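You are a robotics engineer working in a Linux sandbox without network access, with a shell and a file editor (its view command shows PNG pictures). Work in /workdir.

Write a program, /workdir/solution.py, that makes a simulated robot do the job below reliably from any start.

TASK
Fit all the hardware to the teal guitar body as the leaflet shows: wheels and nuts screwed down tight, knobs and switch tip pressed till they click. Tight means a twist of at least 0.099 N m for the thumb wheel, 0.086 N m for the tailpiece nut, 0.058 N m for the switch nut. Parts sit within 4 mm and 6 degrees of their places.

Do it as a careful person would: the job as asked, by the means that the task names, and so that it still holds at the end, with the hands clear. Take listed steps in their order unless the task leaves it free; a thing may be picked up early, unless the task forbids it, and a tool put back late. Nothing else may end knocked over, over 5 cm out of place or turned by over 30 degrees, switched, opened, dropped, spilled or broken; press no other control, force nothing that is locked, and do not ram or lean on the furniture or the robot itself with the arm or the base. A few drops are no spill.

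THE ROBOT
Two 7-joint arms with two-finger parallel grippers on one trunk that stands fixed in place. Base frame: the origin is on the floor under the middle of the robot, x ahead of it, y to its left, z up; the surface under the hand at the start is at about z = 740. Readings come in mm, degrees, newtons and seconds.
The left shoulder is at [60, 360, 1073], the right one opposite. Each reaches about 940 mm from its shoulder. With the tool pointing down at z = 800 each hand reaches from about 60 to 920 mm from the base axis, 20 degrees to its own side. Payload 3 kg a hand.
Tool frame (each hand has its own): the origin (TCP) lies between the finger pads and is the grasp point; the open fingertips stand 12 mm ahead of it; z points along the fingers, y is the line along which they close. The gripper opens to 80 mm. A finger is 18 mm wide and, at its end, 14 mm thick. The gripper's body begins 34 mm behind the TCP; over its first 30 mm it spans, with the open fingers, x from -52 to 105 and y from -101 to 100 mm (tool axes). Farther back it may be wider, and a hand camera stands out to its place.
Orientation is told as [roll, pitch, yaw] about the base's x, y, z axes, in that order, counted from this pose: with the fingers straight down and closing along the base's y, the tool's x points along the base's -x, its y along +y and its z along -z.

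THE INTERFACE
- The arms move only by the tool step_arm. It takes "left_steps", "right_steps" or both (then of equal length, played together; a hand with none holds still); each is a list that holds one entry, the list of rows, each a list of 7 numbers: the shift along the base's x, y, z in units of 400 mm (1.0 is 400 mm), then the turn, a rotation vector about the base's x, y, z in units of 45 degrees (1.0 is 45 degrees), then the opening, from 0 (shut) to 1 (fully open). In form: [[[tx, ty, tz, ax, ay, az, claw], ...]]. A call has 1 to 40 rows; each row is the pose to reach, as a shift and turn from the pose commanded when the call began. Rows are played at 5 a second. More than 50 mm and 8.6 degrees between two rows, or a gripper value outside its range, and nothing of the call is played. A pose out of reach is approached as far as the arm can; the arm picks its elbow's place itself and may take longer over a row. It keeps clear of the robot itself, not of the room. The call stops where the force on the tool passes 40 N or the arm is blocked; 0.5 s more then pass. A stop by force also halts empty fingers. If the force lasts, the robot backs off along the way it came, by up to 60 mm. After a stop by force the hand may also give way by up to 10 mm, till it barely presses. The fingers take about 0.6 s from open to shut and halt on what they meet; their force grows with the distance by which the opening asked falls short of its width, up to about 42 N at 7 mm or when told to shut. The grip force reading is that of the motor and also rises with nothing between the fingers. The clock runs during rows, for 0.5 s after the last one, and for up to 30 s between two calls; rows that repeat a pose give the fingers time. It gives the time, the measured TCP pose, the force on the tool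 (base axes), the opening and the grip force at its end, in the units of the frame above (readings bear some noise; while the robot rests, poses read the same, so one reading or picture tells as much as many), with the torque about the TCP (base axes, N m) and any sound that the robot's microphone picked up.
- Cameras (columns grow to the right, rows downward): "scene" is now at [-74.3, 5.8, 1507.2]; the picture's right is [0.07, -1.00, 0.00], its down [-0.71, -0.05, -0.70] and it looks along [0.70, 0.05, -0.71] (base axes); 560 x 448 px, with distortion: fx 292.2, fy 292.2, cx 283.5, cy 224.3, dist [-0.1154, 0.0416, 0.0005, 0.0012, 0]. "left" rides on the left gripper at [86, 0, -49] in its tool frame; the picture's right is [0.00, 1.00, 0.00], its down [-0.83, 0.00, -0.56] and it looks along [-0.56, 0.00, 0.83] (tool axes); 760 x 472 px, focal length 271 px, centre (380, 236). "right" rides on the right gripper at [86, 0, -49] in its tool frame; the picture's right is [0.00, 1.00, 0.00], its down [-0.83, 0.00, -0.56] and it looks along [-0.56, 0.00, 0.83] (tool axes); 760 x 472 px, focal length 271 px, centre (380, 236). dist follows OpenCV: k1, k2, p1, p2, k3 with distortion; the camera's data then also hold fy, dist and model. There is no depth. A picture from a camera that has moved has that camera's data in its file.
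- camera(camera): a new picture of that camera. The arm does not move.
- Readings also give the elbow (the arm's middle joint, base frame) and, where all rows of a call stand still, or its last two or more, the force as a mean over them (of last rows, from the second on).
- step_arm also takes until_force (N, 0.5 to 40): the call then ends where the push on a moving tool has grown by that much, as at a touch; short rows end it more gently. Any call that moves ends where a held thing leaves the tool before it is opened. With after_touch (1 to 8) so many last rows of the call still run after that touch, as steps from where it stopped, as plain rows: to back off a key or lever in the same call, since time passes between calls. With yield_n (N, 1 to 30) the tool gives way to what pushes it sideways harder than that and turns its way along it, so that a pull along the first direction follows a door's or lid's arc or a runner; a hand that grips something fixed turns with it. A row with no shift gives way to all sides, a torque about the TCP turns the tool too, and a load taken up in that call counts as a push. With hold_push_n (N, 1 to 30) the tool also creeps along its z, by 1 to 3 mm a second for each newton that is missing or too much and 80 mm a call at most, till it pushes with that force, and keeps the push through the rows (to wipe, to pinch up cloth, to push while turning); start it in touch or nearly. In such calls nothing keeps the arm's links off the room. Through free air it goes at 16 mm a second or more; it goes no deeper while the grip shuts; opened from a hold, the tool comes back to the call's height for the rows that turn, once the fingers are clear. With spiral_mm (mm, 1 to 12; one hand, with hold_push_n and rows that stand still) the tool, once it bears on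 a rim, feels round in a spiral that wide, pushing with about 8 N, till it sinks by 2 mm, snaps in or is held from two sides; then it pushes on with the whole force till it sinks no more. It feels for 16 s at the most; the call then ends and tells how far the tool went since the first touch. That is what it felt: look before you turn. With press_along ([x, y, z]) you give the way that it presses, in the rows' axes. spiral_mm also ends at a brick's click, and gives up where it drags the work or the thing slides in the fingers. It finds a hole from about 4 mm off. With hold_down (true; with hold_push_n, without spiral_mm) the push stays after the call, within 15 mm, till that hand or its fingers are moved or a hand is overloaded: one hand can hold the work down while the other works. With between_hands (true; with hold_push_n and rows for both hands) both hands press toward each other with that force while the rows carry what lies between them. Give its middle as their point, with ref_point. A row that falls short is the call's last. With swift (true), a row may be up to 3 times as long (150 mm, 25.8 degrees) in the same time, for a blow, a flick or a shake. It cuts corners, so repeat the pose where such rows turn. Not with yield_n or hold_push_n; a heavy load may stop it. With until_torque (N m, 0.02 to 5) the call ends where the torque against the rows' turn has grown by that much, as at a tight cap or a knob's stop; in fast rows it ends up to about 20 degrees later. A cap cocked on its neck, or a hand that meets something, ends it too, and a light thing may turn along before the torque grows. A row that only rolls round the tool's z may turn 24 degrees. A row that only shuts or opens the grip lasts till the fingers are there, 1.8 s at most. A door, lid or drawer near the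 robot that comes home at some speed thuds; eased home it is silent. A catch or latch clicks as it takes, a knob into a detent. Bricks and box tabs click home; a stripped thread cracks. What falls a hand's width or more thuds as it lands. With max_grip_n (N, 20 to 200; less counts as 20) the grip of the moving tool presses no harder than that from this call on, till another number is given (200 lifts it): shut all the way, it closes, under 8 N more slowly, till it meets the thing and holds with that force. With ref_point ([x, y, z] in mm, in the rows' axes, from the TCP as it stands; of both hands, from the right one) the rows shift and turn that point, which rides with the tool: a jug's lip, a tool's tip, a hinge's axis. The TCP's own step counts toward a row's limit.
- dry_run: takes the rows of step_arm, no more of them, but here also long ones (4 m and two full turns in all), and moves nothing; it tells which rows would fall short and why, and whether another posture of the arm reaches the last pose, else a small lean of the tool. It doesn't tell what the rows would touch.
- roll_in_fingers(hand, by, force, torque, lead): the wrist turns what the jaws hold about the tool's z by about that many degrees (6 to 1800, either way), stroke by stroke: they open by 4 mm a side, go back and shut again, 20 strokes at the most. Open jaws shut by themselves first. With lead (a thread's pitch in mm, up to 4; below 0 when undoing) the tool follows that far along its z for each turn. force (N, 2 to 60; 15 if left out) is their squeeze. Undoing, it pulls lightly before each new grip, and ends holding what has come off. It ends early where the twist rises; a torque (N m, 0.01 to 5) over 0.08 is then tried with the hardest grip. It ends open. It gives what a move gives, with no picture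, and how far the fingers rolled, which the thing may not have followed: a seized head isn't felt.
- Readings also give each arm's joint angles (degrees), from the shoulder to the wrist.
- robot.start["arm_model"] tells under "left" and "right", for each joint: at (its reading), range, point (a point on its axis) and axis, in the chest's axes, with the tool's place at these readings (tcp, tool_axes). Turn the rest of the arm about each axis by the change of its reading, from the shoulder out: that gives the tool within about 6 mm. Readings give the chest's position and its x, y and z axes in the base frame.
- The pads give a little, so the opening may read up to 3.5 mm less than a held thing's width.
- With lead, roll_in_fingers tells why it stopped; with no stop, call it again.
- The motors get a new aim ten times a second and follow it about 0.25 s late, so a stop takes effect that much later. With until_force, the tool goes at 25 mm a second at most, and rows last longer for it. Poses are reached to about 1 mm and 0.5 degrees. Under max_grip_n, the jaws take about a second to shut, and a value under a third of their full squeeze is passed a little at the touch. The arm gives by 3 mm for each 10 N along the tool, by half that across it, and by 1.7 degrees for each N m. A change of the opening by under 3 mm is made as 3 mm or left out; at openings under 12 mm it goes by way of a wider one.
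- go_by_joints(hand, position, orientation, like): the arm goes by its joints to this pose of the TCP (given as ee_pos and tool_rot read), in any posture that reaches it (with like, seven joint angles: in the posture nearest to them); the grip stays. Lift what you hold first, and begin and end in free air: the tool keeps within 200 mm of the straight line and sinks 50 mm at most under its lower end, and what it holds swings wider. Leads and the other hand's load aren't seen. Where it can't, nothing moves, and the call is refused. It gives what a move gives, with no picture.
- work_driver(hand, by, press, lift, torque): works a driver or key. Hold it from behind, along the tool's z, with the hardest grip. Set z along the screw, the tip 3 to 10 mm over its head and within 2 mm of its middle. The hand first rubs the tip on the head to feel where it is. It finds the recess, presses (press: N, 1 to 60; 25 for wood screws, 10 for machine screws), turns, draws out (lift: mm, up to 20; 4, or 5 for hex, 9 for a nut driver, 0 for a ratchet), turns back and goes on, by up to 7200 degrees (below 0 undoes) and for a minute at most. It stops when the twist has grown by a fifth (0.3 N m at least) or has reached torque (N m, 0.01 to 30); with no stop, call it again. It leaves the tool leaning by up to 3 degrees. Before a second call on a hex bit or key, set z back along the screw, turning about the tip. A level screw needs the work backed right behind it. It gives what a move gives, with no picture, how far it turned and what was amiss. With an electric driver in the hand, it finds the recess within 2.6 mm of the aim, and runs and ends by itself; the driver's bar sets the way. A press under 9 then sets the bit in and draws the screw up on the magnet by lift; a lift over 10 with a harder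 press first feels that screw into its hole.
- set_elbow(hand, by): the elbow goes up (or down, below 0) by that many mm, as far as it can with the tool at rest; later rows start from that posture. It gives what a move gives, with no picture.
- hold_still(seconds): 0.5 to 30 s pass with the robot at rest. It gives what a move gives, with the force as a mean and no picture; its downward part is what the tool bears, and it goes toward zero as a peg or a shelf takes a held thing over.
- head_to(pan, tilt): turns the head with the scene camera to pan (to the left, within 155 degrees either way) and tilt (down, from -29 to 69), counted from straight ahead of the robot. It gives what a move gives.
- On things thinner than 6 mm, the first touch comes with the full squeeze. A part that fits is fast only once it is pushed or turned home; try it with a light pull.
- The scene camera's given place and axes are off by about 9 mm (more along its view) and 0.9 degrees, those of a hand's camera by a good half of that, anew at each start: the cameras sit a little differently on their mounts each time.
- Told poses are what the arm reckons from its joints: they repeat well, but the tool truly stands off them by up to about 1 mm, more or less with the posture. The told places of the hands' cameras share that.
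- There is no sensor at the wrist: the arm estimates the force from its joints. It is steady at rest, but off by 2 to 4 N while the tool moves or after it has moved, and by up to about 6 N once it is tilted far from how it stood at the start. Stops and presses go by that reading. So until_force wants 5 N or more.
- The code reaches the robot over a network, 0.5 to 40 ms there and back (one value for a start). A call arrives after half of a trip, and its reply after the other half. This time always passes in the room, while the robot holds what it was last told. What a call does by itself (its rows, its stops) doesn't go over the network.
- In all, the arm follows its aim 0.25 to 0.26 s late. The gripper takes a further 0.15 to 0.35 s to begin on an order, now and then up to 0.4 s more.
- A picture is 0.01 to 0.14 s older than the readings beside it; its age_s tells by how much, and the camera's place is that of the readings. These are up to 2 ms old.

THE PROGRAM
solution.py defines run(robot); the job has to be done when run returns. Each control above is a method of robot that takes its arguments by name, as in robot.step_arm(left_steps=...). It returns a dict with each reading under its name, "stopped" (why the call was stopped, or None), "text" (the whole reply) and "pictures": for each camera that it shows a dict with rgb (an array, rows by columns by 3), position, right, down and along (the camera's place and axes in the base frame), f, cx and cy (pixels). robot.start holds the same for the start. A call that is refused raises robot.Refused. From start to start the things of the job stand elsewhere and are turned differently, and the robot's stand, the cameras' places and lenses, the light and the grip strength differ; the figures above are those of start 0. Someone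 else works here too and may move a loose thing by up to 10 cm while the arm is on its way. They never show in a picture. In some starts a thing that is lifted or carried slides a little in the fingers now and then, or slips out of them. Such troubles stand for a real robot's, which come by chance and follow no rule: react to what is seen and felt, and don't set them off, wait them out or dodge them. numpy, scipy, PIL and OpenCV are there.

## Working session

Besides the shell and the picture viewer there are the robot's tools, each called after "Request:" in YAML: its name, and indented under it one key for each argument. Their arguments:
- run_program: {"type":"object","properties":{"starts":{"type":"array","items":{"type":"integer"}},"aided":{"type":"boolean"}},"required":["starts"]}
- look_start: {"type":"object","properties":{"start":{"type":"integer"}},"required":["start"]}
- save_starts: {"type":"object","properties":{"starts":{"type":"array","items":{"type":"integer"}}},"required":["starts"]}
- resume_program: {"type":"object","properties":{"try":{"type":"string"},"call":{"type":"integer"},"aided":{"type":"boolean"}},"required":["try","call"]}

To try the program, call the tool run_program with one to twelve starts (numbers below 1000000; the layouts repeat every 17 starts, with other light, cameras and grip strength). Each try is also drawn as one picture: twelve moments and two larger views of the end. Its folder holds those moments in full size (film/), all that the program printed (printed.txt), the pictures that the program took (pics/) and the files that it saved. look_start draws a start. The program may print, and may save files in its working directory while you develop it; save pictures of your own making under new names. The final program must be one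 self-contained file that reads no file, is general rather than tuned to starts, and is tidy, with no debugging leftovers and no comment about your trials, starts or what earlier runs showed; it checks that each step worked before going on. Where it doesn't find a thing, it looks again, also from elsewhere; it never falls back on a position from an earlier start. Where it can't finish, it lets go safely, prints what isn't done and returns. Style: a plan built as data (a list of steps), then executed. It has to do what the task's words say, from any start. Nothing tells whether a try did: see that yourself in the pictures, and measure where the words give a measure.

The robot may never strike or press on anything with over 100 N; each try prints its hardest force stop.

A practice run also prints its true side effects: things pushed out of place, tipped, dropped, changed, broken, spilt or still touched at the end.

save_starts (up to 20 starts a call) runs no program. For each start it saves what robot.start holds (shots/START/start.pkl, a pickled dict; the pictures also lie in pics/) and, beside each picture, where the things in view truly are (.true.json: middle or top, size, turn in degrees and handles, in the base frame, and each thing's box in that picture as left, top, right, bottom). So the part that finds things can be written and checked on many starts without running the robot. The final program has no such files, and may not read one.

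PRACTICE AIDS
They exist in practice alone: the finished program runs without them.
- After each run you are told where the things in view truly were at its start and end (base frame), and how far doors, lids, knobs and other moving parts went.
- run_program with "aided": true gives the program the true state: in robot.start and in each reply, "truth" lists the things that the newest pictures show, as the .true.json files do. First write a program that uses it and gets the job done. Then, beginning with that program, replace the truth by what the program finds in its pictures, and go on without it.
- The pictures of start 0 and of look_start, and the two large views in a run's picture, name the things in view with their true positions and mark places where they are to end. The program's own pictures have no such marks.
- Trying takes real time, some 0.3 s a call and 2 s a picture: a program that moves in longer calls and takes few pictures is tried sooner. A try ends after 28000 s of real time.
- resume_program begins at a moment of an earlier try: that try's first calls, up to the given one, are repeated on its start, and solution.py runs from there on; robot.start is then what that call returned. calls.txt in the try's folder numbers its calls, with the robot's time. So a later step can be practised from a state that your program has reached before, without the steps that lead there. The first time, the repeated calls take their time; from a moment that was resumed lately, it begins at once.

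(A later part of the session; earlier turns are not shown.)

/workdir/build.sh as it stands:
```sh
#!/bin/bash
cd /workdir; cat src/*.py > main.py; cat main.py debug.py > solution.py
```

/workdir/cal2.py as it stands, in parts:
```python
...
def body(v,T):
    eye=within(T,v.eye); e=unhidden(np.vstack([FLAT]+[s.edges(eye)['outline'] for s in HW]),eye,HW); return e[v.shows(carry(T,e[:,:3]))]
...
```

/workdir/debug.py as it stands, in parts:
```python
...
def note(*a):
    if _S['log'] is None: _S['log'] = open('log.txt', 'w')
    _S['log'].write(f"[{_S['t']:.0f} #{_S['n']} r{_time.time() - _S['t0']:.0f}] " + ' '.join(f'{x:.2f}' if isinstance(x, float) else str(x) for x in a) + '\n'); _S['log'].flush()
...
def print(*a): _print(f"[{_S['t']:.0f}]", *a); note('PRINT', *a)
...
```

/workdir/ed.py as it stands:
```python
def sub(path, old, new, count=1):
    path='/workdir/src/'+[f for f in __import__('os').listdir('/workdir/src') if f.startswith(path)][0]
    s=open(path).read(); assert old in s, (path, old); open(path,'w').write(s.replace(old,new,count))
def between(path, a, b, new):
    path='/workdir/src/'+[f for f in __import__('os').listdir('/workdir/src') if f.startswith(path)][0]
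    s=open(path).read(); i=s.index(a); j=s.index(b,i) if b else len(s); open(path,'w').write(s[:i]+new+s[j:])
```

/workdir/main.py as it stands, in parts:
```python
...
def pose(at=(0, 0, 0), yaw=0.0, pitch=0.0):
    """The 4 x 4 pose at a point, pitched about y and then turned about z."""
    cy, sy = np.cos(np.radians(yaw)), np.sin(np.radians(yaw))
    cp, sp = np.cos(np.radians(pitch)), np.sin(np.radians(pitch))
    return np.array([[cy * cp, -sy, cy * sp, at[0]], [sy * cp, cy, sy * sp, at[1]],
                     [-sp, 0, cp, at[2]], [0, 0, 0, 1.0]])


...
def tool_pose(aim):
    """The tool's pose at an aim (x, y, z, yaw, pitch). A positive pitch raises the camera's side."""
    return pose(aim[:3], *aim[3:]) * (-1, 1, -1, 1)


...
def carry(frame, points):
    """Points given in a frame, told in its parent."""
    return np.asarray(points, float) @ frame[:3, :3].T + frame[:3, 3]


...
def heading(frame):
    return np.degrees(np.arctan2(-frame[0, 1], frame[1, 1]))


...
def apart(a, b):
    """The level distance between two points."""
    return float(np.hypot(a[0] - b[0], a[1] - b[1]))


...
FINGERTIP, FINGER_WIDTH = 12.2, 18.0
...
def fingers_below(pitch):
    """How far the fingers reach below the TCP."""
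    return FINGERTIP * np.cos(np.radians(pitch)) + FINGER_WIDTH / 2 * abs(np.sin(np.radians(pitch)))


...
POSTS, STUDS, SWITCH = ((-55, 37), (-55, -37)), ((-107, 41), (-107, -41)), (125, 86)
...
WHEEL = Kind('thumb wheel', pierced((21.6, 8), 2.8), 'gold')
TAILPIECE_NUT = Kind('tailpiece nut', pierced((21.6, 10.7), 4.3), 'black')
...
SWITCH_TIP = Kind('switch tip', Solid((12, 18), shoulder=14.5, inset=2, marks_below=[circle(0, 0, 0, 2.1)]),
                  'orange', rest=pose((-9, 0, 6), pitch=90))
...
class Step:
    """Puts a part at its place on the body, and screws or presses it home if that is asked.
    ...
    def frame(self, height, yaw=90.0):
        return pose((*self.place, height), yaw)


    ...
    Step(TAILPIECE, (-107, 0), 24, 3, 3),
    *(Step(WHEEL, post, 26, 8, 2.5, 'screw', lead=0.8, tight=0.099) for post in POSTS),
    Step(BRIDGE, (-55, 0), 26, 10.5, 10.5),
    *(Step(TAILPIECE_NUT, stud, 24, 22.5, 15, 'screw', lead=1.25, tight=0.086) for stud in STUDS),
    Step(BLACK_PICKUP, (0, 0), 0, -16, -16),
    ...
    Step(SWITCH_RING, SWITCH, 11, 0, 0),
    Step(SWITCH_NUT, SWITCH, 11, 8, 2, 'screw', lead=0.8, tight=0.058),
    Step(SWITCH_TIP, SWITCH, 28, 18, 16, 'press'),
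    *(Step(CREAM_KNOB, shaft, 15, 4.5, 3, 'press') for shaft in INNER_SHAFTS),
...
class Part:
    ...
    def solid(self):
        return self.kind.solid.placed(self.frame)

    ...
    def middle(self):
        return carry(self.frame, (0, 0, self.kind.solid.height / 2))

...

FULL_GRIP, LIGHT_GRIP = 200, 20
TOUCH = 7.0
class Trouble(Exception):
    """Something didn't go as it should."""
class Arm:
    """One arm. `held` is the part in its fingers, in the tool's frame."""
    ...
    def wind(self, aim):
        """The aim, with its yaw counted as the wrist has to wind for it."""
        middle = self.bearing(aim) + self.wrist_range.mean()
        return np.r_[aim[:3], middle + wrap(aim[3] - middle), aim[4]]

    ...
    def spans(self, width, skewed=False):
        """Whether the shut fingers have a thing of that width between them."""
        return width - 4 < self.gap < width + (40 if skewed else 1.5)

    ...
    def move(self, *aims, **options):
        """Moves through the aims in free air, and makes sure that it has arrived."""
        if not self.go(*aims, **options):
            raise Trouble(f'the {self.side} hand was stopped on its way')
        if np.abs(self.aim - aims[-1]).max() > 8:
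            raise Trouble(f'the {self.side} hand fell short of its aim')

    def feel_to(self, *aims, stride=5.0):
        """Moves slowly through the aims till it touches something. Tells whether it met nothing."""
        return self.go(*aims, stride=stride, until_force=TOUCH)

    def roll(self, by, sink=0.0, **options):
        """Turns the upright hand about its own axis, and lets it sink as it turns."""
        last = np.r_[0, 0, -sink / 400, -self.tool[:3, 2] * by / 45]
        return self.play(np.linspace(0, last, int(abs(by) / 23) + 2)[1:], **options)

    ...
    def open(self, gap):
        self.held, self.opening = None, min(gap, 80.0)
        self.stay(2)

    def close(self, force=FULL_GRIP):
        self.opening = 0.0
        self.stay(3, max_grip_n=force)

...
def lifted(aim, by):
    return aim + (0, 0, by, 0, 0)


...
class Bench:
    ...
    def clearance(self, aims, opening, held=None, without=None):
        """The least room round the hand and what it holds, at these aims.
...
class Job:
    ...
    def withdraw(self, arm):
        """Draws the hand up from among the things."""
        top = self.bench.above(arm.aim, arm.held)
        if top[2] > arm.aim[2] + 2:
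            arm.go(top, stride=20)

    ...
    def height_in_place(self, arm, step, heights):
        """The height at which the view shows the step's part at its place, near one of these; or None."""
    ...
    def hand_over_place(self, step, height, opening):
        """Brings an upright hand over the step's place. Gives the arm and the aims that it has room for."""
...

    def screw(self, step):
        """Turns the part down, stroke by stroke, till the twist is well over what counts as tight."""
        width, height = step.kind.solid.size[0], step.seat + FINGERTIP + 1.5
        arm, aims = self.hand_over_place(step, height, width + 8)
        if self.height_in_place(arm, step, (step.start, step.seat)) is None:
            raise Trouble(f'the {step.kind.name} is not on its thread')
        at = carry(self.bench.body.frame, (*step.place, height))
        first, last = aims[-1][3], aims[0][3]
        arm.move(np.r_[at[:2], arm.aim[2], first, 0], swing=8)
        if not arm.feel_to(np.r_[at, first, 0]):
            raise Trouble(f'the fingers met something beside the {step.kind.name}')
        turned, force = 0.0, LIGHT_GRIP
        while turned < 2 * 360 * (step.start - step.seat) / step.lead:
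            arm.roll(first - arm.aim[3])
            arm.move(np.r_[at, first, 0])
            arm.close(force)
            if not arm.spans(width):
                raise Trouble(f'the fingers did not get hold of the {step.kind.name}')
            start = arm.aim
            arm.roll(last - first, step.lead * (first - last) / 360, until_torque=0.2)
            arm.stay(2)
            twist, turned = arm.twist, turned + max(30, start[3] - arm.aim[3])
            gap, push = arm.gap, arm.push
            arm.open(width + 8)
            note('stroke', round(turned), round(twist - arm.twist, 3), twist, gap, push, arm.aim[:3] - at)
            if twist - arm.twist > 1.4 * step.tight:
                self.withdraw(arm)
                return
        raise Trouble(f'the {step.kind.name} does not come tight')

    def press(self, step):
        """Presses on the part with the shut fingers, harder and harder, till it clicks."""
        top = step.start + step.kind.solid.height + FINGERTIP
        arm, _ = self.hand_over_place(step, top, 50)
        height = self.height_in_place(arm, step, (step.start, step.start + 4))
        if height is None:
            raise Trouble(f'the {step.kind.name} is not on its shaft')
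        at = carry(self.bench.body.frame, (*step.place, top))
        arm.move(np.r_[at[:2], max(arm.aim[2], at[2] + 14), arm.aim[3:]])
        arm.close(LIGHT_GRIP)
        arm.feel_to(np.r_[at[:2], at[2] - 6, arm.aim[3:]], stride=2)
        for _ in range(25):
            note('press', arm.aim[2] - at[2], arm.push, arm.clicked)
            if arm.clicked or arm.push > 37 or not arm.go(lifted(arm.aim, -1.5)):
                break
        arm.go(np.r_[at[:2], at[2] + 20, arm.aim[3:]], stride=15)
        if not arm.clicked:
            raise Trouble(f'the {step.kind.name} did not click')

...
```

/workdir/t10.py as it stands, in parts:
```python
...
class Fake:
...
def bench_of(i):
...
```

Request:
run_program:
  starts: [2,7,3,8,4,6,9,11]
  aided: true

```text
start 2: the program ran to its end; ended at 328 s after 267 calls; force stops 0; side effects: none; picture: runs/018_start2/film.png
truly, at the start (base frame, mm): guitar body middle [459.0, -15.0, 775.0], turned -90.0 degrees; gold pickup middle [410.0, 268.0, 755.0], turned 178.0 degrees; pickup ring middle [497.0, 422.0, 744.0], turned -26.0 degrees; black pickup middle [352.0, 410.0, 755.0], turned 42.0 degrees; pickup ring middle [635.0, 397.0, 744.0], turned -161.0 degrees; guitar bridge middle [739.0, 208.0, 747.0], turned -18.0 degrees; tailpiece middle [589.0, 280.0, 746.0], turned 129.0 degrees; switch ring middle [383.0, -282.0, 759.0], turned -66.0 degrees; thumb wheel middle [279.0, -95.0, 744.0], turned -26.0 degrees; tailpiece nut middle [519.0, -340.0, 745.0], turned -180.0 degrees; thumb wheel middle [577.0, -327.0, 744.0], turned 6.0 degrees; tailpiece nut middle [389.0, -339.0, 745.0], turned -11.0 degrees; cream knob middle [447.0, -462.0, 748.0], turned 131.0 degrees; cream knob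 middle [450.0, -273.0, 748.0], turned -87.0 degrees; black knob middle [470.0, -337.0, 748.0], turned 56.0 degrees; black knob middle [456.0, -391.0, 748.0], turned -22.0 degrees
truly, at the end (base frame, mm): guitar body middle [458.0, -15.0, 775.0], turned -90.0 degrees; gold pickup middle [410.0, 268.0, 755.0], turned 178.0 degrees; pickup ring middle [497.0, 422.0, 744.0], turned -26.0 degrees; black pickup middle [352.0, 410.0, 755.0], turned 42.0 degrees; pickup ring middle [635.0, 397.0, 744.0], turned -161.0 degrees; guitar bridge middle [739.0, 208.0, 747.0], turned -18.0 degrees; tailpiece middle [589.0, 280.0, 746.0], turned 129.0 degrees; switch ring middle [383.0, -282.0, 759.0], turned -66.0 degrees; thumb wheel middle [279.0, -95.0, 744.0], turned -26.0 degrees; tailpiece nut middle [519.0, -340.0, 745.0], turned -180.0 degrees; thumb wheel middle [496.0, 45.0, 789.0], turned -126.0 degrees; tailpiece nut middle [389.0, -339.0, 745.0], turned -11.0 degrees; cream knob middle [447.0, -462.0, 748.0], turned 131.0 degrees; cream knob middle [450.0, -273.0, 748.0], turned -87.0 degrees; black knob middle [470.0, -337.0, 748.0], turned 56.0 degrees; black knob middle [456.0, -391.0, 748.0], turned -22.0 degrees
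[328] All the hardware is fitted.

start 7: the program ran to its end; ended at 320 s after 267 calls; force stops 0; side effects: none; picture: runs/018_start7/film.png
truly, at the start (base frame, mm): guitar body middle [565.0, -18.0, 775.0], turned -90.0 degrees; gold pickup middle [427.0, 273.0, 755.0], turned 110.0 degrees; pickup ring middle [707.0, 370.0, 744.0], turned 87.0 degrees; black pickup middle [573.0, 395.0, 755.0], turned 4.0 degrees; pickup ring middle [435.0, 429.0, 744.0], turned 99.0 degrees; guitar bridge middle [592.0, 238.0, 747.0], turned 48.0 degrees; tailpiece middle [769.0, 274.0, 746.0], turned 158.0 degrees; switch ring middle [569.0, -323.0, 759.0], turned -99.0 degrees; thumb wheel middle [456.0, -364.0, 744.0], turned 19.0 degrees; tailpiece nut middle [628.0, -292.0, 745.0], turned -121.0 degrees; thumb wheel middle [387.0, -422.0, 744.0], turned -19.0 degrees; tailpiece nut middle [466.0, -246.0, 745.0], turned 122.0 degrees; cream knob middle [505.0, -410.0, 748.0], turned -173.0 degrees; cream knob middle [480.0, -471.0, 748.0], turned -114.0 degrees; black knob middle [412.0, -268.0, 748.0], turned -20.0 degrees; black knob middle [642.0, -450.0, 748.0], turned 74.0 degrees
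truly, at the end (base frame, mm): guitar body middle [565.0, -18.0, 775.0], turned -90.0 degrees; gold pickup middle [427.0, 273.0, 755.0], turned 110.0 degrees; pickup ring middle [707.0, 370.0, 744.0], turned 87.0 degrees; black pickup middle [573.0, 395.0, 755.0], turned 4.0 degrees; pickup ring middle [435.0, 429.0, 744.0], turned 99.0 degrees; guitar bridge middle [592.0, 238.0, 747.0], turned 48.0 degrees; tailpiece middle [769.0, 274.0, 746.0], turned 158.0 degrees; switch ring middle [569.0, -323.0, 759.0], turned -99.0 degrees; tailpiece nut middle [628.0, -292.0, 745.0], turned -121.0 degrees; thumb wheel middle [387.0, -422.0, 744.0], turned -19.0 degrees; tailpiece nut middle [466.0, -246.0, 745.0], turned 122.0 degrees; cream knob middle [505.0, -410.0, 748.0], turned -173.0 degrees; cream knob middle [480.0, -471.0, 748.0], turned -114.0 degrees; black knob middle [412.0, -268.0, 748.0], turned -20.0 degrees; black knob middle [642.0, -450.0, 748.0], turned 74.0 degrees; switch nut middle [646.0, -382.0, 744.0], turned 33.0 degrees
[320] All the hardware is fitted.

start 3: the program ran to its end; ended at 344 s after 282 calls; force stops 0; side effects: none; picture: runs/018_start3/film.png
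truly, at the start (base frame, mm): guitar body middle [497.0, -20.0, 775.0], turned -91.0 degrees; gold pickup middle [421.0, 232.0, 755.0], turned -155.0 degrees; pickup ring middle [523.0, 453.0, 744.0], turned -2.0 degrees; black pickup middle [343.0, 373.0, 755.0], turned 61.0 degrees; pickup ring middle [470.0, 352.0, 744.0], turned -74.0 degrees; guitar bridge middle [687.0, 244.0, 747.0], turned -68.0 degrees; tailpiece middle [671.0, 340.0, 746.0], turned 52.0 degrees; switch ring middle [430.0, -417.0, 759.0], turned -81.0 degrees; thumb wheel middle [725.0, -464.0, 744.0], turned 95.0 degrees; tailpiece nut middle [559.0, -434.0, 745.0], turned -154.0 degrees; thumb wheel middle [352.0, -336.0, 744.0], turned -75.0 degrees; tailpiece nut middle [603.0, -379.0, 745.0], turned -18.0 degrees; cream knob middle [416.0, -268.0, 748.0], turned -99.0 degrees; cream knob middle [362.0, -401.0, 748.0], turned -24.0 degrees; black knob middle [525.0, -297.0, 748.0], turned 83.0 degrees; black knob middle [712.0, -347.0, 748.0], turned -19.0 degrees
truly, at the end (base frame, mm): guitar body middle [497.0, -20.0, 775.0], turned -91.0 degrees; gold pickup middle [421.0, 232.0, 755.0], turned -155.0 degrees; pickup ring middle [523.0, 453.0, 744.0], turned -2.0 degrees; black pickup middle [343.0, 373.0, 755.0], turned 61.0 degrees; pickup ring middle [470.0, 352.0, 744.0], turned -74.0 degrees; guitar bridge middle [687.0, 244.0, 747.0], turned -68.0 degrees; tailpiece middle [500.0, 92.0, 791.0], turned 89.0 degrees; switch ring middle [430.0, -417.0, 759.0], turned -81.0 degrees; thumb wheel middle [725.0, -464.0, 744.0], turned 95.0 degrees; tailpiece nut middle [559.0, -434.0, 745.0], turned -154.0 degrees; thumb wheel middle [352.0, -336.0, 744.0], turned -75.0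 degrees; tailpiece nut middle [540.0, 91.0, 802.0], turned -170.0 degrees; cream knob middle [416.0, -268.0, 748.0], turned -99.0 degrees; cream knob middle [362.0, -401.0, 748.0], turned -24.0 degrees; black knob middle [525.0, -297.0, 748.0], turned 83.0 degrees; black knob middle [712.0, -347.0, 748.0], turned -19.0 degrees
[344] All the hardware is fitted.

start 8: the program ran to its end; ended at 351 s after 282 calls; force stops 0; side effects: none; picture: runs/018_start8/film.png
truly, at the start (base frame, mm): guitar body middle [439.0, -26.0, 775.0], turned -92.0 degrees; gold pickup middle [748.0, 284.0, 755.0], turned 106.0 degrees; pickup ring middle [710.0, 172.0, 744.0], turned -54.0 degrees; black pickup middle [319.0, 340.0, 755.0], turned -170.0 degrees; pickup ring middle [388.0, 230.0, 744.0], turned -81.0 degrees; guitar bridge middle [502.0, 226.0, 747.0], turned -86.0 degrees; tailpiece middle [593.0, 247.0, 746.0], turned -179.0 degrees; switch ring middle [382.0, -470.0, 759.0], turned -88.0 degrees; thumb wheel middle [344.0, -278.0, 744.0], turned -70.0 degrees; tailpiece nut middle [639.0, -408.0, 745.0], turned -68.0 degrees; thumb wheel middle [584.0, -473.0, 744.0], turned -122.0 degrees; tailpiece nut middle [368.0, -371.0, 745.0], turned -164.0 degrees; cream knob middle [447.0, -460.0, 748.0], turned -141.0 degrees; cream knob middle [649.0, -477.0, 748.0], turned 84.0 degrees; black knob middle [560.0, -290.0, 748.0], turned -83.0 degrees; black knob middle [507.0, -480.0, 748.0], turned -174.0 degrees
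truly, at the end (base frame, mm): guitar body middle [439.0, -27.0, 775.0], turned -92.0 degrees; gold pickup middle [748.0, 284.0, 755.0], turned 106.0 degrees; pickup ring middle [710.0, 172.0, 744.0], turned -54.0 degrees; black pickup middle [319.0, 340.0, 755.0], turned -170.0 degrees; pickup ring middle [388.0, 230.0, 744.0], turned -81.0 degrees; guitar bridge middle [502.0, 226.0, 747.0], turned -86.0 degrees; tailpiece middle [444.0, 84.0, 791.0], turned -93.0 degrees; switch ring middle [382.0, -470.0, 759.0], turned -88.0 degrees; thumb wheel middle [344.0, -278.0, 744.0], turned -70.0 degrees; tailpiece nut middle [486.0, 83.0, 802.0], turned -145.0 degrees; thumb wheel middle [584.0, -473.0, 744.0], turned -122.0 degrees; tailpiece nut middle [368.0, -371.0, 745.0], turned -164.0 degrees; cream knob middle [447.0, -460.0, 748.0], turned -141.0 degrees; cream knob middle [649.0, -477.0, 748.0], turned 84.0 degrees; black knob middle [560.0, -290.0, 748.0], turned -83.0 degrees; black knob middle [507.0, -480.0, 748.0], turned -174.0 degrees
[351] All the hardware is fitted.

start 4: the program ran to its end; ended at 355 s after 296 calls; force stops 0; side effects: none; picture: runs/018_start4/film.png
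truly, at the start (base frame, mm): guitar body middle [495.0, 6.0, 775.0], turned -84.0 degrees; gold pickup middle [557.0, 365.0, 755.0], turned 154.0 degrees; pickup ring middle [385.0, 276.0, 744.0], turned 93.0 degrees; black pickup middle [405.0, 350.0, 755.0], turned -92.0 degrees; pickup ring middle [434.0, 481.0, 744.0], turned -106.0 degrees; guitar bridge middle [773.0, 388.0, 747.0], turned 43.0 degrees; tailpiece middle [782.0, 163.0, 746.0], turned 107.0 degrees; switch ring middle [405.0, -399.0, 759.0], turned -79.0 degrees; thumb wheel middle [494.0, -247.0, 744.0], turned -55.0 degrees; tailpiece nut middle [382.0, -281.0, 745.0], turned -139.0 degrees; thumb wheel middle [539.0, -422.0, 744.0], turned 138.0 degrees; tailpiece nut middle [447.0, -285.0, 745.0], turned 139.0 degrees; cream knob middle [476.0, -377.0, 748.0], turned -112.0 degrees; cream knob middle [618.0, -384.0, 748.0], turned 16.0 degrees; black knob middle [555.0, -327.0, 748.0], turned 90.0 degrees; black knob middle [615.0, -254.0, 748.0], turned 81.0 degrees
truly, at the end (base frame, mm): guitar body middle [496.0, 5.0, 775.0], turned -84.0 degrees; gold pickup middle [557.0, 365.0, 755.0], turned 154.0 degrees; pickup ring middle [385.0, 276.0, 744.0], turned 93.0 degrees; black pickup middle [405.0, 350.0, 755.0], turned -92.0 degrees; pickup ring middle [434.0, 481.0, 744.0], turned -106.0 degrees; guitar bridge middle [773.0, 388.0, 747.0], turned 43.0 degrees; tailpiece middle [782.0, 163.0, 746.0], turned 107.0 degrees; switch ring middle [596.0, -105.0, 783.0], turned 37.0 degrees; thumb wheel middle [494.0, -247.0, 744.0], turned -55.0 degrees; tailpiece nut middle [382.0, -281.0, 745.0], turned -139.0 degrees; thumb wheel middle [539.0, -422.0, 744.0], turned 138.0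 degrees; tailpiece nut middle [447.0, -285.0, 745.0], turned 139.0 degrees; cream knob middle [476.0, -377.0, 748.0], turned -112.0 degrees; cream knob middle [618.0, -384.0, 748.0], turned 16.0 degrees; black knob middle [555.0, -327.0, 748.0], turned 90.0 degrees; black knob middle [615.0, -254.0, 748.0], turned 81.0 degrees
[355] All the hardware is fitted.

start 6: the program ran to its end; ended at 362 s after 297 calls; force stops 0; side effects: none; picture: runs/018_start6/film.png
truly, at the start (base frame, mm): guitar body middle [478.0, -62.0, 775.0], turned -91.0 degrees; gold pickup middle [395.0, 270.0, 755.0], turned 12.0 degrees; pickup ring middle [454.0, 359.0, 744.0], turned 90.0 degrees; black pickup middle [322.0, 393.0, 755.0], turned -76.0 degrees; pickup ring middle [638.0, 287.0, 744.0], turned 142.0 degrees; guitar bridge middle [521.0, 233.0, 747.0], turned 127.0 degrees; tailpiece middle [753.0, 271.0, 746.0], turned -108.0 degrees; switch ring middle [376.0, -453.0, 759.0], turned -73.0 degrees; thumb wheel middle [477.0, -303.0, 744.0], turned 18.0 degrees; tailpiece nut middle [338.0, -311.0, 745.0], turned 111.0 degrees; thumb wheel middle [328.0, -513.0, 744.0], turned 4.0 degrees; tailpiece nut middle [268.0, -101.0, 745.0], turned 128.0 degrees; cream knob middle [286.0, -203.0, 748.0], turned 92.0 degrees; cream knob middle [452.0, -416.0, 748.0], turned -104.0 degrees; black knob middle [345.0, -368.0, 748.0], turned -64.0 degrees; black knob middle [673.0, -420.0, 748.0], turned -40.0 degrees
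truly, at the end (base frame, mm): guitar body middle [478.0, -63.0, 775.0], turned -91.0 degrees; gold pickup middle [395.0, 270.0, 755.0], turned 12.0 degrees; pickup ring middle [454.0, 359.0, 744.0], turned 90.0 degrees; black pickup middle [322.0, 393.0, 755.0], turned -76.0 degrees; pickup ring middle [638.0, 287.0, 744.0], turned 142.0 degrees; guitar bridge middle [521.0, 233.0, 747.0], turned 127.0 degrees; tailpiece middle [753.0, 271.0, 746.0], turned -108.0 degrees; switch ring middle [562.0, -185.0, 783.0], turned 27.0 degrees; thumb wheel middle [477.0, -303.0, 744.0], turned 18.0 degrees; tailpiece nut middle [338.0, -311.0, 745.0], turned 111.0 degrees; thumb wheel middle [328.0, -513.0, 744.0], turned 4.0 degrees; tailpiece nut middle [268.0, -101.0, 745.0], turned 128.0 degrees; cream knob middle [286.0, -203.0, 748.0], turned 92.0 degrees; cream knob middle [452.0, -416.0, 748.0], turned -104.0 degrees; black knob middle [345.0, -368.0, 748.0], turned -64.0 degrees; black knob middle [673.0, -420.0, 748.0], turned -40.0 degrees
[362] All the hardware is fitted.

start 9: the program ran to its end; ended at 358 s after 296 calls; force stops 0; side effects: none; picture: runs/018_start9/film.png
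truly, at the start (base frame, mm): guitar body middle [551.0, 7.0, 775.0], turned -85.0 degrees; gold pickup middle [463.0, 392.0, 755.0], turned 29.0 degrees; pickup ring middle [617.0, 263.0, 744.0], turned -91.0 degrees; black pickup middle [420.0, 251.0, 755.0], turned 89.0 degrees; pickup ring middle [599.0, 440.0, 744.0], turned 42.0 degrees; guitar bridge middle [769.0, 415.0, 747.0], turned -38.0 degrees; tailpiece middle [700.0, 396.0, 746.0], turned -4.0 degrees; switch ring middle [625.0, -338.0, 759.0], turned -108.0 degrees; thumb wheel middle [540.0, -352.0, 744.0], turned 126.0 degrees; tailpiece nut middle [698.0, -441.0, 745.0], turned 137.0 degrees; thumb wheel middle [476.0, -305.0, 744.0], turned -42.0 degrees; tailpiece nut middle [465.0, -415.0, 745.0], turned -147.0 degrees; cream knob middle [458.0, -357.0, 748.0], turned 69.0 degrees; cream knob middle [481.0, -234.0, 748.0], turned 175.0 degrees; black knob middle [647.0, -405.0, 748.0], turned 170.0 degrees; black knob middle [559.0, -287.0, 748.0], turned 101.0 degrees
truly, at the end (base frame, mm): guitar body middle [551.0, 7.0, 775.0], turned -85.0 degrees; gold pickup middle [463.0, 392.0, 755.0], turned 29.0 degrees; pickup ring middle [617.0, 263.0, 744.0], turned -91.0 degrees; black pickup middle [420.0, 251.0, 755.0], turned 89.0 degrees; pickup ring middle [599.0, 440.0, 744.0], turned 42.0 degrees; guitar bridge middle [769.0, 415.0, 747.0], turned -38.0 degrees; tailpiece middle [700.0, 396.0, 746.0], turned -4.0 degrees; switch ring middle [647.0, -107.0, 783.0], turned 3.0 degrees; thumb wheel middle [540.0, -352.0, 744.0], turned 126.0 degrees; tailpiece nut middle [698.0, -441.0, 745.0], turned 137.0 degrees; thumb wheel middle [476.0, -305.0, 744.0], turned -42.0 degrees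; tailpiece nut middle [465.0, -415.0, 745.0], turned -147.0 degrees; cream knob middle [458.0, -357.0, 748.0], turned 69.0 degrees; cream knob middle [481.0, -234.0, 748.0], turned 175.0 degrees; black knob middle [647.0, -405.0, 748.0], turned 170.0 degrees; black knob middle [559.0, -287.0, 748.0], turned 101.0 degrees
[358] All the hardware is fitted.

start 11: the program ran to its end; ended at 365 s after 297 calls; force stops 0; side effects: none; picture: runs/018_start11/film.png
truly, at the start (base frame, mm): guitar body middle [665.0, 82.0, 775.0], turned -90.0 degrees; gold pickup middle [604.0, 338.0, 755.0], turned -75.0 degrees; pickup ring middle [734.0, 351.0, 744.0], turned 80.0 degrees; black pickup middle [609.0, 508.0, 755.0], turned 159.0 degrees; pickup ring middle [523.0, 456.0, 744.0], turned 164.0 degrees; guitar bridge middle [679.0, 420.0, 747.0], turned 87.0 degrees; tailpiece middle [818.0, 442.0, 746.0], turned -124.0 degrees; switch ring middle [611.0, -304.0, 759.0], turned -104.0 degrees; thumb wheel middle [637.0, -364.0, 744.0], turned 18.0 degrees; tailpiece nut middle [594.0, -238.0, 745.0], turned -152.0 degrees; thumb wheel middle [675.0, -232.0, 744.0], turned 18.0 degrees; tailpiece nut middle [647.0, -148.0, 745.0], turned -125.0 degrees; cream knob middle [728.0, -154.0, 748.0], turned 60.0 degrees; cream knob middle [541.0, -259.0, 748.0], turned 38.0 degrees; black knob middle [569.0, -150.0, 748.0], turned -179.0 degrees; black knob middle [491.0, -301.0, 748.0], turned 111.0 degrees
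truly, at the end (base frame, mm): guitar body middle [665.0, 82.0, 775.0], turned -90.0 degrees; gold pickup middle [604.0, 338.0, 755.0], turned -75.0 degrees; pickup ring middle [734.0, 351.0, 744.0], turned 80.0 degrees; black pickup middle [609.0, 508.0, 755.0], turned 159.0 degrees; pickup ring middle [523.0, 456.0, 744.0], turned 164.0 degrees; guitar bridge middle [679.0, 420.0, 747.0], turned 87.0 degrees; tailpiece middle [818.0, 442.0, 746.0], turned -124.0 degrees; switch ring middle [753.0, -38.0, 783.0], turned 15.0 degrees; thumb wheel middle [637.0, -364.0, 744.0], turned 18.0 degrees; tailpiece nut middle [594.0, -238.0, 745.0], turned -152.0 degrees; thumb wheel middle [675.0, -232.0, 744.0], turned 18.0 degrees; tailpiece nut middle [647.0, -148.0, 745.0], turned -125.0 degrees; cream knob middle [728.0, -154.0, 748.0], turned 60.0 degrees; cream knob middle [541.0, -259.0, 748.0], turned 38.0 degrees; black knob middle [569.0, -150.0, 748.0], turned -179.0 degrees; black knob middle [491.0, -301.0, 748.0], turned 111.0 degrees
[365] All the hardware is fitted.
```

```bash
cd /workdir; for s in 2 7 3 8 4 6 9 11; do echo == $s; grep "truth0\|stroke\|slow\|heard\|real" runs/018_start$s/log.txt | cut -d']' -f2- | sed 's/, /,/g' | cut -c1-150 | awk '!/^ stroke [1-5] /'; done
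```

```text
== 2
 truth0 [([496.0,45.0,794.0],-125.0)]
 stroke 0 [0.12,0.12] [0.06,0.09] 0.04 [([496.0,45.0,793.0],-50.0)]
 stroke 6 [0.03,0.01] [0.12,0.12] -0.10 [([496.0,45.0,790.0],30.0)]
 stroke 7 [0.05,0.05] [-0.02,0.02] 0.05 [([496.0,45.0,789.0],-126.0)]
 stroke 8 [0.02,0.01] [-0.01,-0.03] 0.04 [([496.0,45.0,789.0],-126.0)]
 stroke 9 [0.08,0.08] [-0.03,-0.03] 0.11 [([496.0,45.0,789.0],-126.0)]
 slow 20 18.50 [[-0.09],[-0.01],[0.11],[0.04]] [0.02,0.0,0.02] [-0.06,-0.06,-0.07] 0.08 [([496.0,45.0,789.0],-126.0)]
 slow 26 24.70 [[-0.05],[0.14],[0.18],[0.2]] [0.15,0.17,0.15] [0.01,-0.01,0.0] 0.16 [([496.0,45.0,789.0],-126.0)]
 slow 33 25.70 [[0.02],[0.15],[0.1],[0.22]] [0.2,0.19,0.2] [0.07,0.06,0.07] 0.13 [([496.0,45.0,789.0],-126.0)]
 slow 200 45.00 [[0.06],[0.3],[0.24],[0.07]] [-0.01,-0.03,-0.03] [-0.02,-0.04,-0.01] -0.00 [([496.0,45.0,789.0],-126.0)]
 slow 200 44.60 [[-0.11],[0.29],[0.26],[0.21]] [0.16,0.16,0.16] [0.01,0.0,-0.01] 0.16 [([496.0,45.0,789.0],-126.0)]
 fullstroke [0.03,0.01] [-0.01,-0.02] 0.04 [([496.0,45.0,789.0],-126.0)]
 real 742.21
== 7
 truth0 [([603.0,42.0,794.0],-132.0)]
 stroke 0 [0.08,0.07] [0.1,0.1] -0.03 [([603.0,42.0,793.0],-59.0)]
 stroke 6 [0.0,0.0] [-0.01,-0.01] 0.01 [([603.0,42.0,790.0],14.0)]
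 stroke 7 [0.03,0.03] [0.0,0.0] 0.03 [([603.0,42.0,789.0],-132.0)]
 stroke 8 [0.04,0.05] [0.01,0.01] 0.04 [([603.0,42.0,789.0],-132.0)]
 stroke 9 [0.09,0.08] [-0.02,-0.02] 0.10 [([603.0,42.0,789.0],-132.0)]
 slow 20 19.30 [[-0.02],[0.08],[0.19],[0.15]] [0.12,0.12,0.11] [0.02,0.02,0.02] 0.10 [([603.0,42.0,789.0],-132.0)]
 slow 26 22.30 [[0.03],[0.03],[0.04],[0.29]] [0.25,0.25,0.28] [0.09,0.09,0.08] 0.17 [([603.0,42.0,789.0],-132.0)]
 slow 33 33.80 [[0.08],[0.25],[0.11],[0.25]] [0.23,0.2,0.2] [0.02,0.02,0.02] 0.19 [([603.0,42.0,789.0],-132.0)]
 slow 200 34.00 [[0.02],[0.34],[0.21],[0.07]] [0.04,0.04,0.04] [-0.03,-0.03,-0.02] 0.07 [([603.0,42.0,789.0],-132.0)]
 slow 200 34.20 [[-0.03],[0.37],[0.4],[0.21]] [0.18,0.17,0.17] [0.1,0.1,0.09] 0.08 [([603.0,42.0,789.0],-132.0)]
 fullstroke [0.05,0.04] [0.01,0.0] 0.04 [([603.0,42.0,789.0],-132.0)]
 real 767.24
== 3
 truth0 [([540.0,91.0,810.0],-153.0)]
 stroke 0 [0.0,0.01] [-0.1,-0.1] 0.10 [([540.0,91.0,809.0],-72.0)]
 stroke 6 [-0.06,-0.07] [-0.05,-0.05] -0.01 [([540.0,91.0,803.0],2.0)]
 stroke 7 [0.12,0.11] [0.1,0.11] 0.01 [([540.0,91.0,802.0],-163.0)]
 stroke 8 [-0.13,-0.13] [0.02,0.0] -0.14 [([540.0,91.0,802.0],-163.0)]
 slow 20 17.70 [[0.01],[-0.04],[-0.16],[0.07]] [-0.03,-0.07,-0.07] [-0.14,-0.13,-0.14] 0.08 [([540.0,91.0,802.0],-163.0)]
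 slow 26 21.80 [[-0.01],[0.1],[-0.04],[0.05]] [0.05,0.02,-0.02] [0.02,0.03,0.01] -0.00 [([540.0,91.0,802.0],-163.0)]
 slow 33 32.50 [[-0.05],[0.14],[0.19],[0.12]] [0.04,0.03,-0.03] [0.03,0.03,0.03] -0.02 [([540.0,91.0,802.0],-166.0)]
 slow 200 36.70 [[0.03],[-0.02],[0.52],[0.34]] [0.18,0.06,0.25] [0.07,0.07,0.07] 0.09 [([540.0,91.0,802.0],-168.0)]
 slow 200 37.70 [[0.03],[0.09],[0.07],[0.44]] [0.24,0.29,0.15] [0.1,0.1,0.09] 0.13 [([540.0,91.0,802.0],-168.0)]
 fullstroke [0.27,-0.04] [-0.03,-0.03] 0.14 [([540.0,91.0,802.0],-170.0)]
 real 924.87
== 8
 truth0 [([486.0,83.0,810.0],-126.0)]
 stroke 0 [0.11,0.1] [0.15,0.15] -0.04 [([486.0,83.0,809.0],-52.0)]
 stroke 6 [0.02,0.05] [0.06,0.06] -0.03 [([486.0,83.0,803.0],32.0)]
 stroke 7 [-0.04,-0.02] [0.02,0.02] -0.05 [([486.0,83.0,802.0],-137.0)]
 stroke 8 [0.0,-0.02] [0.04,0.05] -0.06 [([486.0,83.0,802.0],-139.0)]
 slow 20 18.20 [[0.03],[0.17],[0.07],[0.03]] [0.02,-0.04,-0.02] [0.07,0.07,0.08] -0.09 [([486.0,83.0,802.0],-138.0)]
 slow 26 28.30 [[0.0],[0.36],[0.08],[0.21]] [0.12,0.13,0.11] [0.12,0.13,0.13] -0.01 [([486.0,83.0,802.0],-139.0)]
 slow 33 27.50 [[0.11],[0.08],[0.17],[0.2]] [0.05,0.09,0.15] [0.07,0.08,0.07] 0.02 [([486.0,83.0,802.0],-139.0)]
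 slow 200 46.00 [[0.14],[0.06],[0.18],[0.46]] [0.22,0.29,0.21] [0.04,0.04,0.04] 0.20 [([486.0,83.0,802.0],-142.0)]
 slow 200 46.10 [[0.04],[0.23],[0.26],[0.05]] [-0.1,-0.04,-0.05] [0.02,0.02,0.01] -0.08 [([486.0,83.0,802.0],-143.0)]
 fullstroke [-0.11,-0.31] [0.1,0.1] -0.31 [([486.0,83.0,802.0],-145.0)]
 real 927.00
== 4
 truth0 []
 stroke 0 [0.07,0.08] [0.06,0.05] 0.02 []
 stroke 6 [0.01,0.0] [0.01,0.01] -0.01 []
 stroke 7 [0.02,0.01] [-0.08,-0.08] 0.10 []
 stroke 8 [0.07,0.1] [0.09,0.1] -0.01 []
 stroke 9 [-0.15,-0.07] [0.04,0.05] -0.15 []
 stroke 10 [-0.08,-0.06] [-0.03,-0.04] -0.04 []
 slow 20 20.00 [[0.1],[0.05],[-0.08],[0.22]] [0.06,0.07,0.02] [0.02,0.02,0.02] 0.03 []
 slow 26 21.70 [[0.14],[0.07],[0.16],[0.24]] [0.11,0.12,0.12] [0.2,0.2,0.21] -0.09 []
 slow 33 36.00 [[0.18],[0.28],[0.36],[0.22]] [0.07,0.04,0.08] [0.05,0.04,0.05] 0.02 []
 slow 200 35.50 [[0.06],[0.07],[0.19],[0.25]] [0.18,0.16,0.13] [-0.05,-0.05,-0.05] 0.21 []
 slow 200 35.50 [[-0.04],[0.2],[0.11],[0.33]] [0.25,0.21,0.03] [0.08,0.08,0.07] 0.09 []
 fullstroke [0.1,0.09] [0.12,0.12] -0.03 []
 real 993.23
== 6
 truth0 []
 stroke 0 [-0.16,-0.15] [-0.17,-0.16] 0.01 []
 stroke 6 [-0.3,-0.29] [-0.3,-0.29] 0.00 []
 stroke 7 [-0.04,-0.05] [-0.09,-0.09] 0.04 []
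 stroke 8 [-0.34,-0.4] [-0.04,-0.04] -0.33 []
 stroke 9 [-0.21,-0.28] [-0.2,-0.2] -0.04 []
 stroke 10 [-0.19,-0.11] [-0.31,-0.32] 0.17 []
 slow 20 18.90 [[-0.17],[-0.05],[-0.23],[0.09]] [-0.05,0.02,-0.02] [-0.04,-0.06,-0.06] 0.04 []
 slow 26 25.10 [[0.0],[-0.02],[0.02],[-0.1]] [-0.27,-0.16,-0.16] [-0.11,-0.11,-0.12] -0.08 []
 slow 33 32.70 [[-0.13],[0.03],[-0.03],[0.07]] [-0.16,-0.09,-0.15] [-0.12,-0.15,-0.12] -0.00 []
 slow 200 33.00 [[-0.11],[0.03],[0.28],[-0.05]] [-0.06,-0.16,-0.14] [-0.14,-0.13,-0.16] 0.02 []
 slow 200 32.60 [[-0.14],[-0.24],[-0.08],[0.14]] [-0.09,-0.08,-0.09] [-0.06,-0.03,-0.06] -0.04 []
 fullstroke [0.06,0.06] [-0.03,-0.02] 0.09 []
 real 1007.68
== 9
 truth0 []
 stroke 0 [-0.05,-0.07] [-0.07,-0.08] 0.01 []
 stroke 6 [0.01,0.01] [0.03,0.03] -0.02 []
 stroke 7 [-0.02,-0.02] [-0.05,-0.04] 0.03 []
 stroke 8 [-0.08,-0.07] [0.0,0.01] -0.08 []
 stroke 9 [-0.1,-0.05] [0.03,0.03] -0.10 []
 stroke 10 [-0.2,-0.19] [-0.11,-0.11] -0.09 []
 slow 20 17.80 [[0.01],[0.15],[0.06],[-0.1]] [-0.18,-0.14,-0.11] [-0.2,-0.2,-0.2] 0.06 []
 slow 26 27.10 [[-0.24],[0.14],[0.01],[0.04]] [-0.08,-0.07,-0.03] [-0.05,-0.03,-0.04] -0.02 []
 slow 33 26.60 [[-0.03],[-0.06],[0.32],[0.19]] [0.08,0.13,0.1] [0.09,0.07,0.09] 0.02 []
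 slow 200 45.00 [[0.18],[0.03],[0.07],[0.3]] [0.05,0.27,0.14] [0.06,0.04,0.05] 0.10 []
 slow 200 45.30 [[0.19],[0.4],[0.25],[-0.04]] [-0.12,-0.3,-0.23] [-0.12,-0.12,-0.11] -0.10 []
 fullstroke [-0.08,-0.03] [0.01,0.0] -0.06 []
 real 1028.33
== 11
 truth0 [([752.0,-38.0,794.0],-122.0)]
 stroke 0 [0.22,0.22] [0.22,0.23] -0.01 []
 stroke 6 [-0.05,-0.05] [-0.04,-0.04] -0.01 []
 stroke 7 [-0.06,0.07] [0.07,0.07] -0.07 []
 stroke 8 [-0.22,-0.26] [-0.17,-0.16] -0.07 []
 stroke 9 [0.07,0.07] [0.12,0.13] -0.06 []
 stroke 10 [-0.24,-0.21] [-0.18,-0.17] -0.05 []
 slow 20 20.00 [[0.08],[0.09],[0.14],[0.15]] [0.12,0.1,0.07] [0.13,0.13,0.13] -0.03 []
 slow 26 24.20 [[0.08],[0.08],[-0.03],[-0.11]] [-0.24,-0.22,-0.18] [-0.2,-0.2,-0.19] -0.02 [([752.0,-38.0,788.0],-128.0)]
 slow 33 30.10 [[-0.21],[-0.07],[0.12],[0.16]] [0.08,0.09,0.06] [0.04,0.03,0.04] 0.04 [([752.0,-38.0,788.0],-129.0)]
 slow 200 42.00 [[0.06],[0.02],[0.06],[0.15]] [0.09,-0.1,0.06] [-0.12,-0.12,-0.12] 0.14 [([752.0,-38.0,788.0],-132.0)]
 slow 200 42.00 [[-0.05],[0.2],[0.16],[-0.08]] [-0.12,-0.12,-0.16] [-0.08,-0.08,-0.08] -0.05 [([752.0,-38.0,788.0],-134.0)]
 fullstroke [-0.13,-0.16] [-0.05,-0.05] -0.10 [([752.0,-38.0,788.0],-137.0)]
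 real 996.46
```

```bash
cd /workdir
python - <<'E'
from ed import *
sub('20',"Step(WHEEL, post, 26, 8, 2.5,","Step(WHEEL, post, 26, 7.4, 2.5,")
sub('20',"Step(TAILPIECE_NUT, stud, 24, 22.5, 15,","Step(TAILPIECE_NUT, stud, 24, 22.2, 14.7,")
sub('20',"'screw', lead=0.8, tight=0.058","'screw', lead=1.0, tight=0.058")
sub('20',"Step(SWITCH_TIP, SWITCH, 28, 18, 16,","Step(SWITCH_TIP, SWITCH, 28, 22, 16.5,")
sub('50',"FULL_GRIP, LIGHT_GRIP = 200, 20","FULL_GRIP, FIRM_GRIP, LIGHT_GRIP = 200, 34, 20")
sub('50','''    def roll(self, by, sink=0.0, **options):''','''    def roll(self, by, sink=0.0, swing=23.0):''')
sub('50','''int(abs(by) / 23) + 2)[1:], **options)''','''int(abs(by) / swing) + 2)[1:])''')
between('70','    def screw(self, step):','    def press(self, step):','''    def screw(self, step):
        """Runs the part down with a light grip, then tightens it till the twist is well over what is asked."""
        width, height = step.kind.solid.size[0], step.seat + FINGERTIP + 1.5
        arm, aims = self.hand_over_place(step, height, width + 8)
        if self.height_in_place(arm, step, (step.start, step.seat)) is None:
            raise Trouble(f'the {step.kind.name} is not on its thread')
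        first = np.r_[carry(self.bench.body.frame, (*step.place, height)), aims[-1][3:]]
        sweep = first[3] - aims[0][3]
        arm.move(lifted(first, arm.aim[2] - first[2]))
        if not arm.feel_to(first):
            raise Trouble(f'the fingers met something beside the {step.kind.name}')

        def stroke(force, by, swing):
            """Turns the part, and tells the twist that falls away as the fingers open."""
            if arm.aim[3] - by < first[3] - sweep - 2:
                arm.roll(first[3] - arm.aim[3])
                arm.move(first)
            arm.close(force)
            if not arm.spans(width):
                raise Trouble(f'the fingers did not get hold of the {step.kind.name}')
            arm.roll(-by, step.lead * by / 360, swing)
            twist = arm.twist
            arm.open(width + 8)
            note('stroke', force, by, round(twist - arm.twist, 3))
            return twist - arm.twist
        turns = (step.start - step.seat) / step.lead + 0.3
        for force, share in ((FIRM_GRIP, 1), (FULL_GRIP, 0.3), (FULL_GRIP, 0.7)):
            for _ in range(int(np.ceil(360 * share * turns / sweep))):
                stroke(LIGHT_GRIP, sweep, 23)
            tight = (nudge for nudge in range(6) if stroke(force, 12, 2.5) > 1.3 * step.tight)
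            if len(list(itertools.islice(tight, 2))) == 2:
                self.withdraw(arm)
                return
        raise Trouble(f'the {step.kind.name} does not come tight')

''')
E
./build.sh; cat > t15.py <<'E'
from t10 import *
B=bench_of(0); p=min(B.loose,key=lambda p:apart(p.middle,(934,-290))); a=Arm(Fake(0),'right'); print(p.middle,B.front,B.leaflet.frame[:3,3],heading(B.leaflet.frame))
res=[]
for pitch in (-36,-34,-32,-30,-28,30,34,38,42,46,50,54):
  for yaw in range(-60,61,5):
    yaw=yaw+(180 if pitch>0 else 0)
    for along in (0,4,8):
      for across in (-24,-12,0,12,24):
        op=int(min(80,20+2*abs(across)+10))
        aim=np.r_[carry(pose((*p.middle[:2],0),yaw),(along*(1 if pitch>0 else -1),across,0))[:2],740+fingers_below(pitch)+0.8,yaw,pitch]
        aim=a.wind(aim); tool=tool_pose(aim); wrist=carry(tool,(0,0,-210)); al=(wrist-a.shoulder)@tool[:3,2]
        st=np.hypot(al,np.linalg.norm(wrist-a.shoulder-al*tool[:3,2])-88)
        if st<719:
            res.append((round(B.clearance([aim],op,without=p),1),round(st),pitch,yaw,along,across))
for r in sorted(res,reverse=True)[:25]: print(r)
E
python t15.py
```

```text
[ 934.3  -290.38  744.02] 451.3173674249115 [943.88 -30.31 739.45] 2.0323536647446407
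(np.float64(8.0), 718, 50, 235, 8, -12)
(np.float64(8.0), 718, 42, 225, 8, 0)
(np.float64(8.0), 716, 50, 225, 4, 0)
(np.float64(8.0), 715, 46, 225, 8, 0)
(np.float64(8.0), 713, 50, 230, 4, -12)
(np.float64(8.0), 713, 50, 225, 8, 0)
(np.float64(8.0), 713, 46, 230, 8, -12)
(np.float64(8.0), 711, 50, 230, 8, -12)
(np.float64(8.0), 707, 46, 225, 8, -12)
(np.float64(8.0), 705, 50, 225, 8, -12)
(np.float64(7.8), 716, 50, 230, 0, -12)
(np.float64(7.8), 715, 46, 230, 4, -12)
(np.float64(7.4), 708, 50, 220, 8, 0)
(np.float64(7.3), 715, 50, 220, 8, 12)
(np.float64(7.0), 718, 46, 225, 4, 0)
(np.float64(6.8), 710, 42, 225, 8, -12)
(np.float64(6.2), 715, 42, 230, 8, -12)
(np.float64(6.1), 708, 50, 225, 4, -12)
(np.float64(5.6), 718, 50, 225, 0, 0)
(np.float64(5.4), 718, 46, 230, 0, -12)
(np.float64(5.4), 710, 46, 220, 8, 0)
(np.float64(5.3), 710, 46, 225, 4, -12)
(np.float64(5.0), 717, 46, 220, 8, 12)
(np.float64(4.9), 717, 34, 225, 8, -12)
(np.float64(4.5), 712, 42, 225, 4, -12)
```

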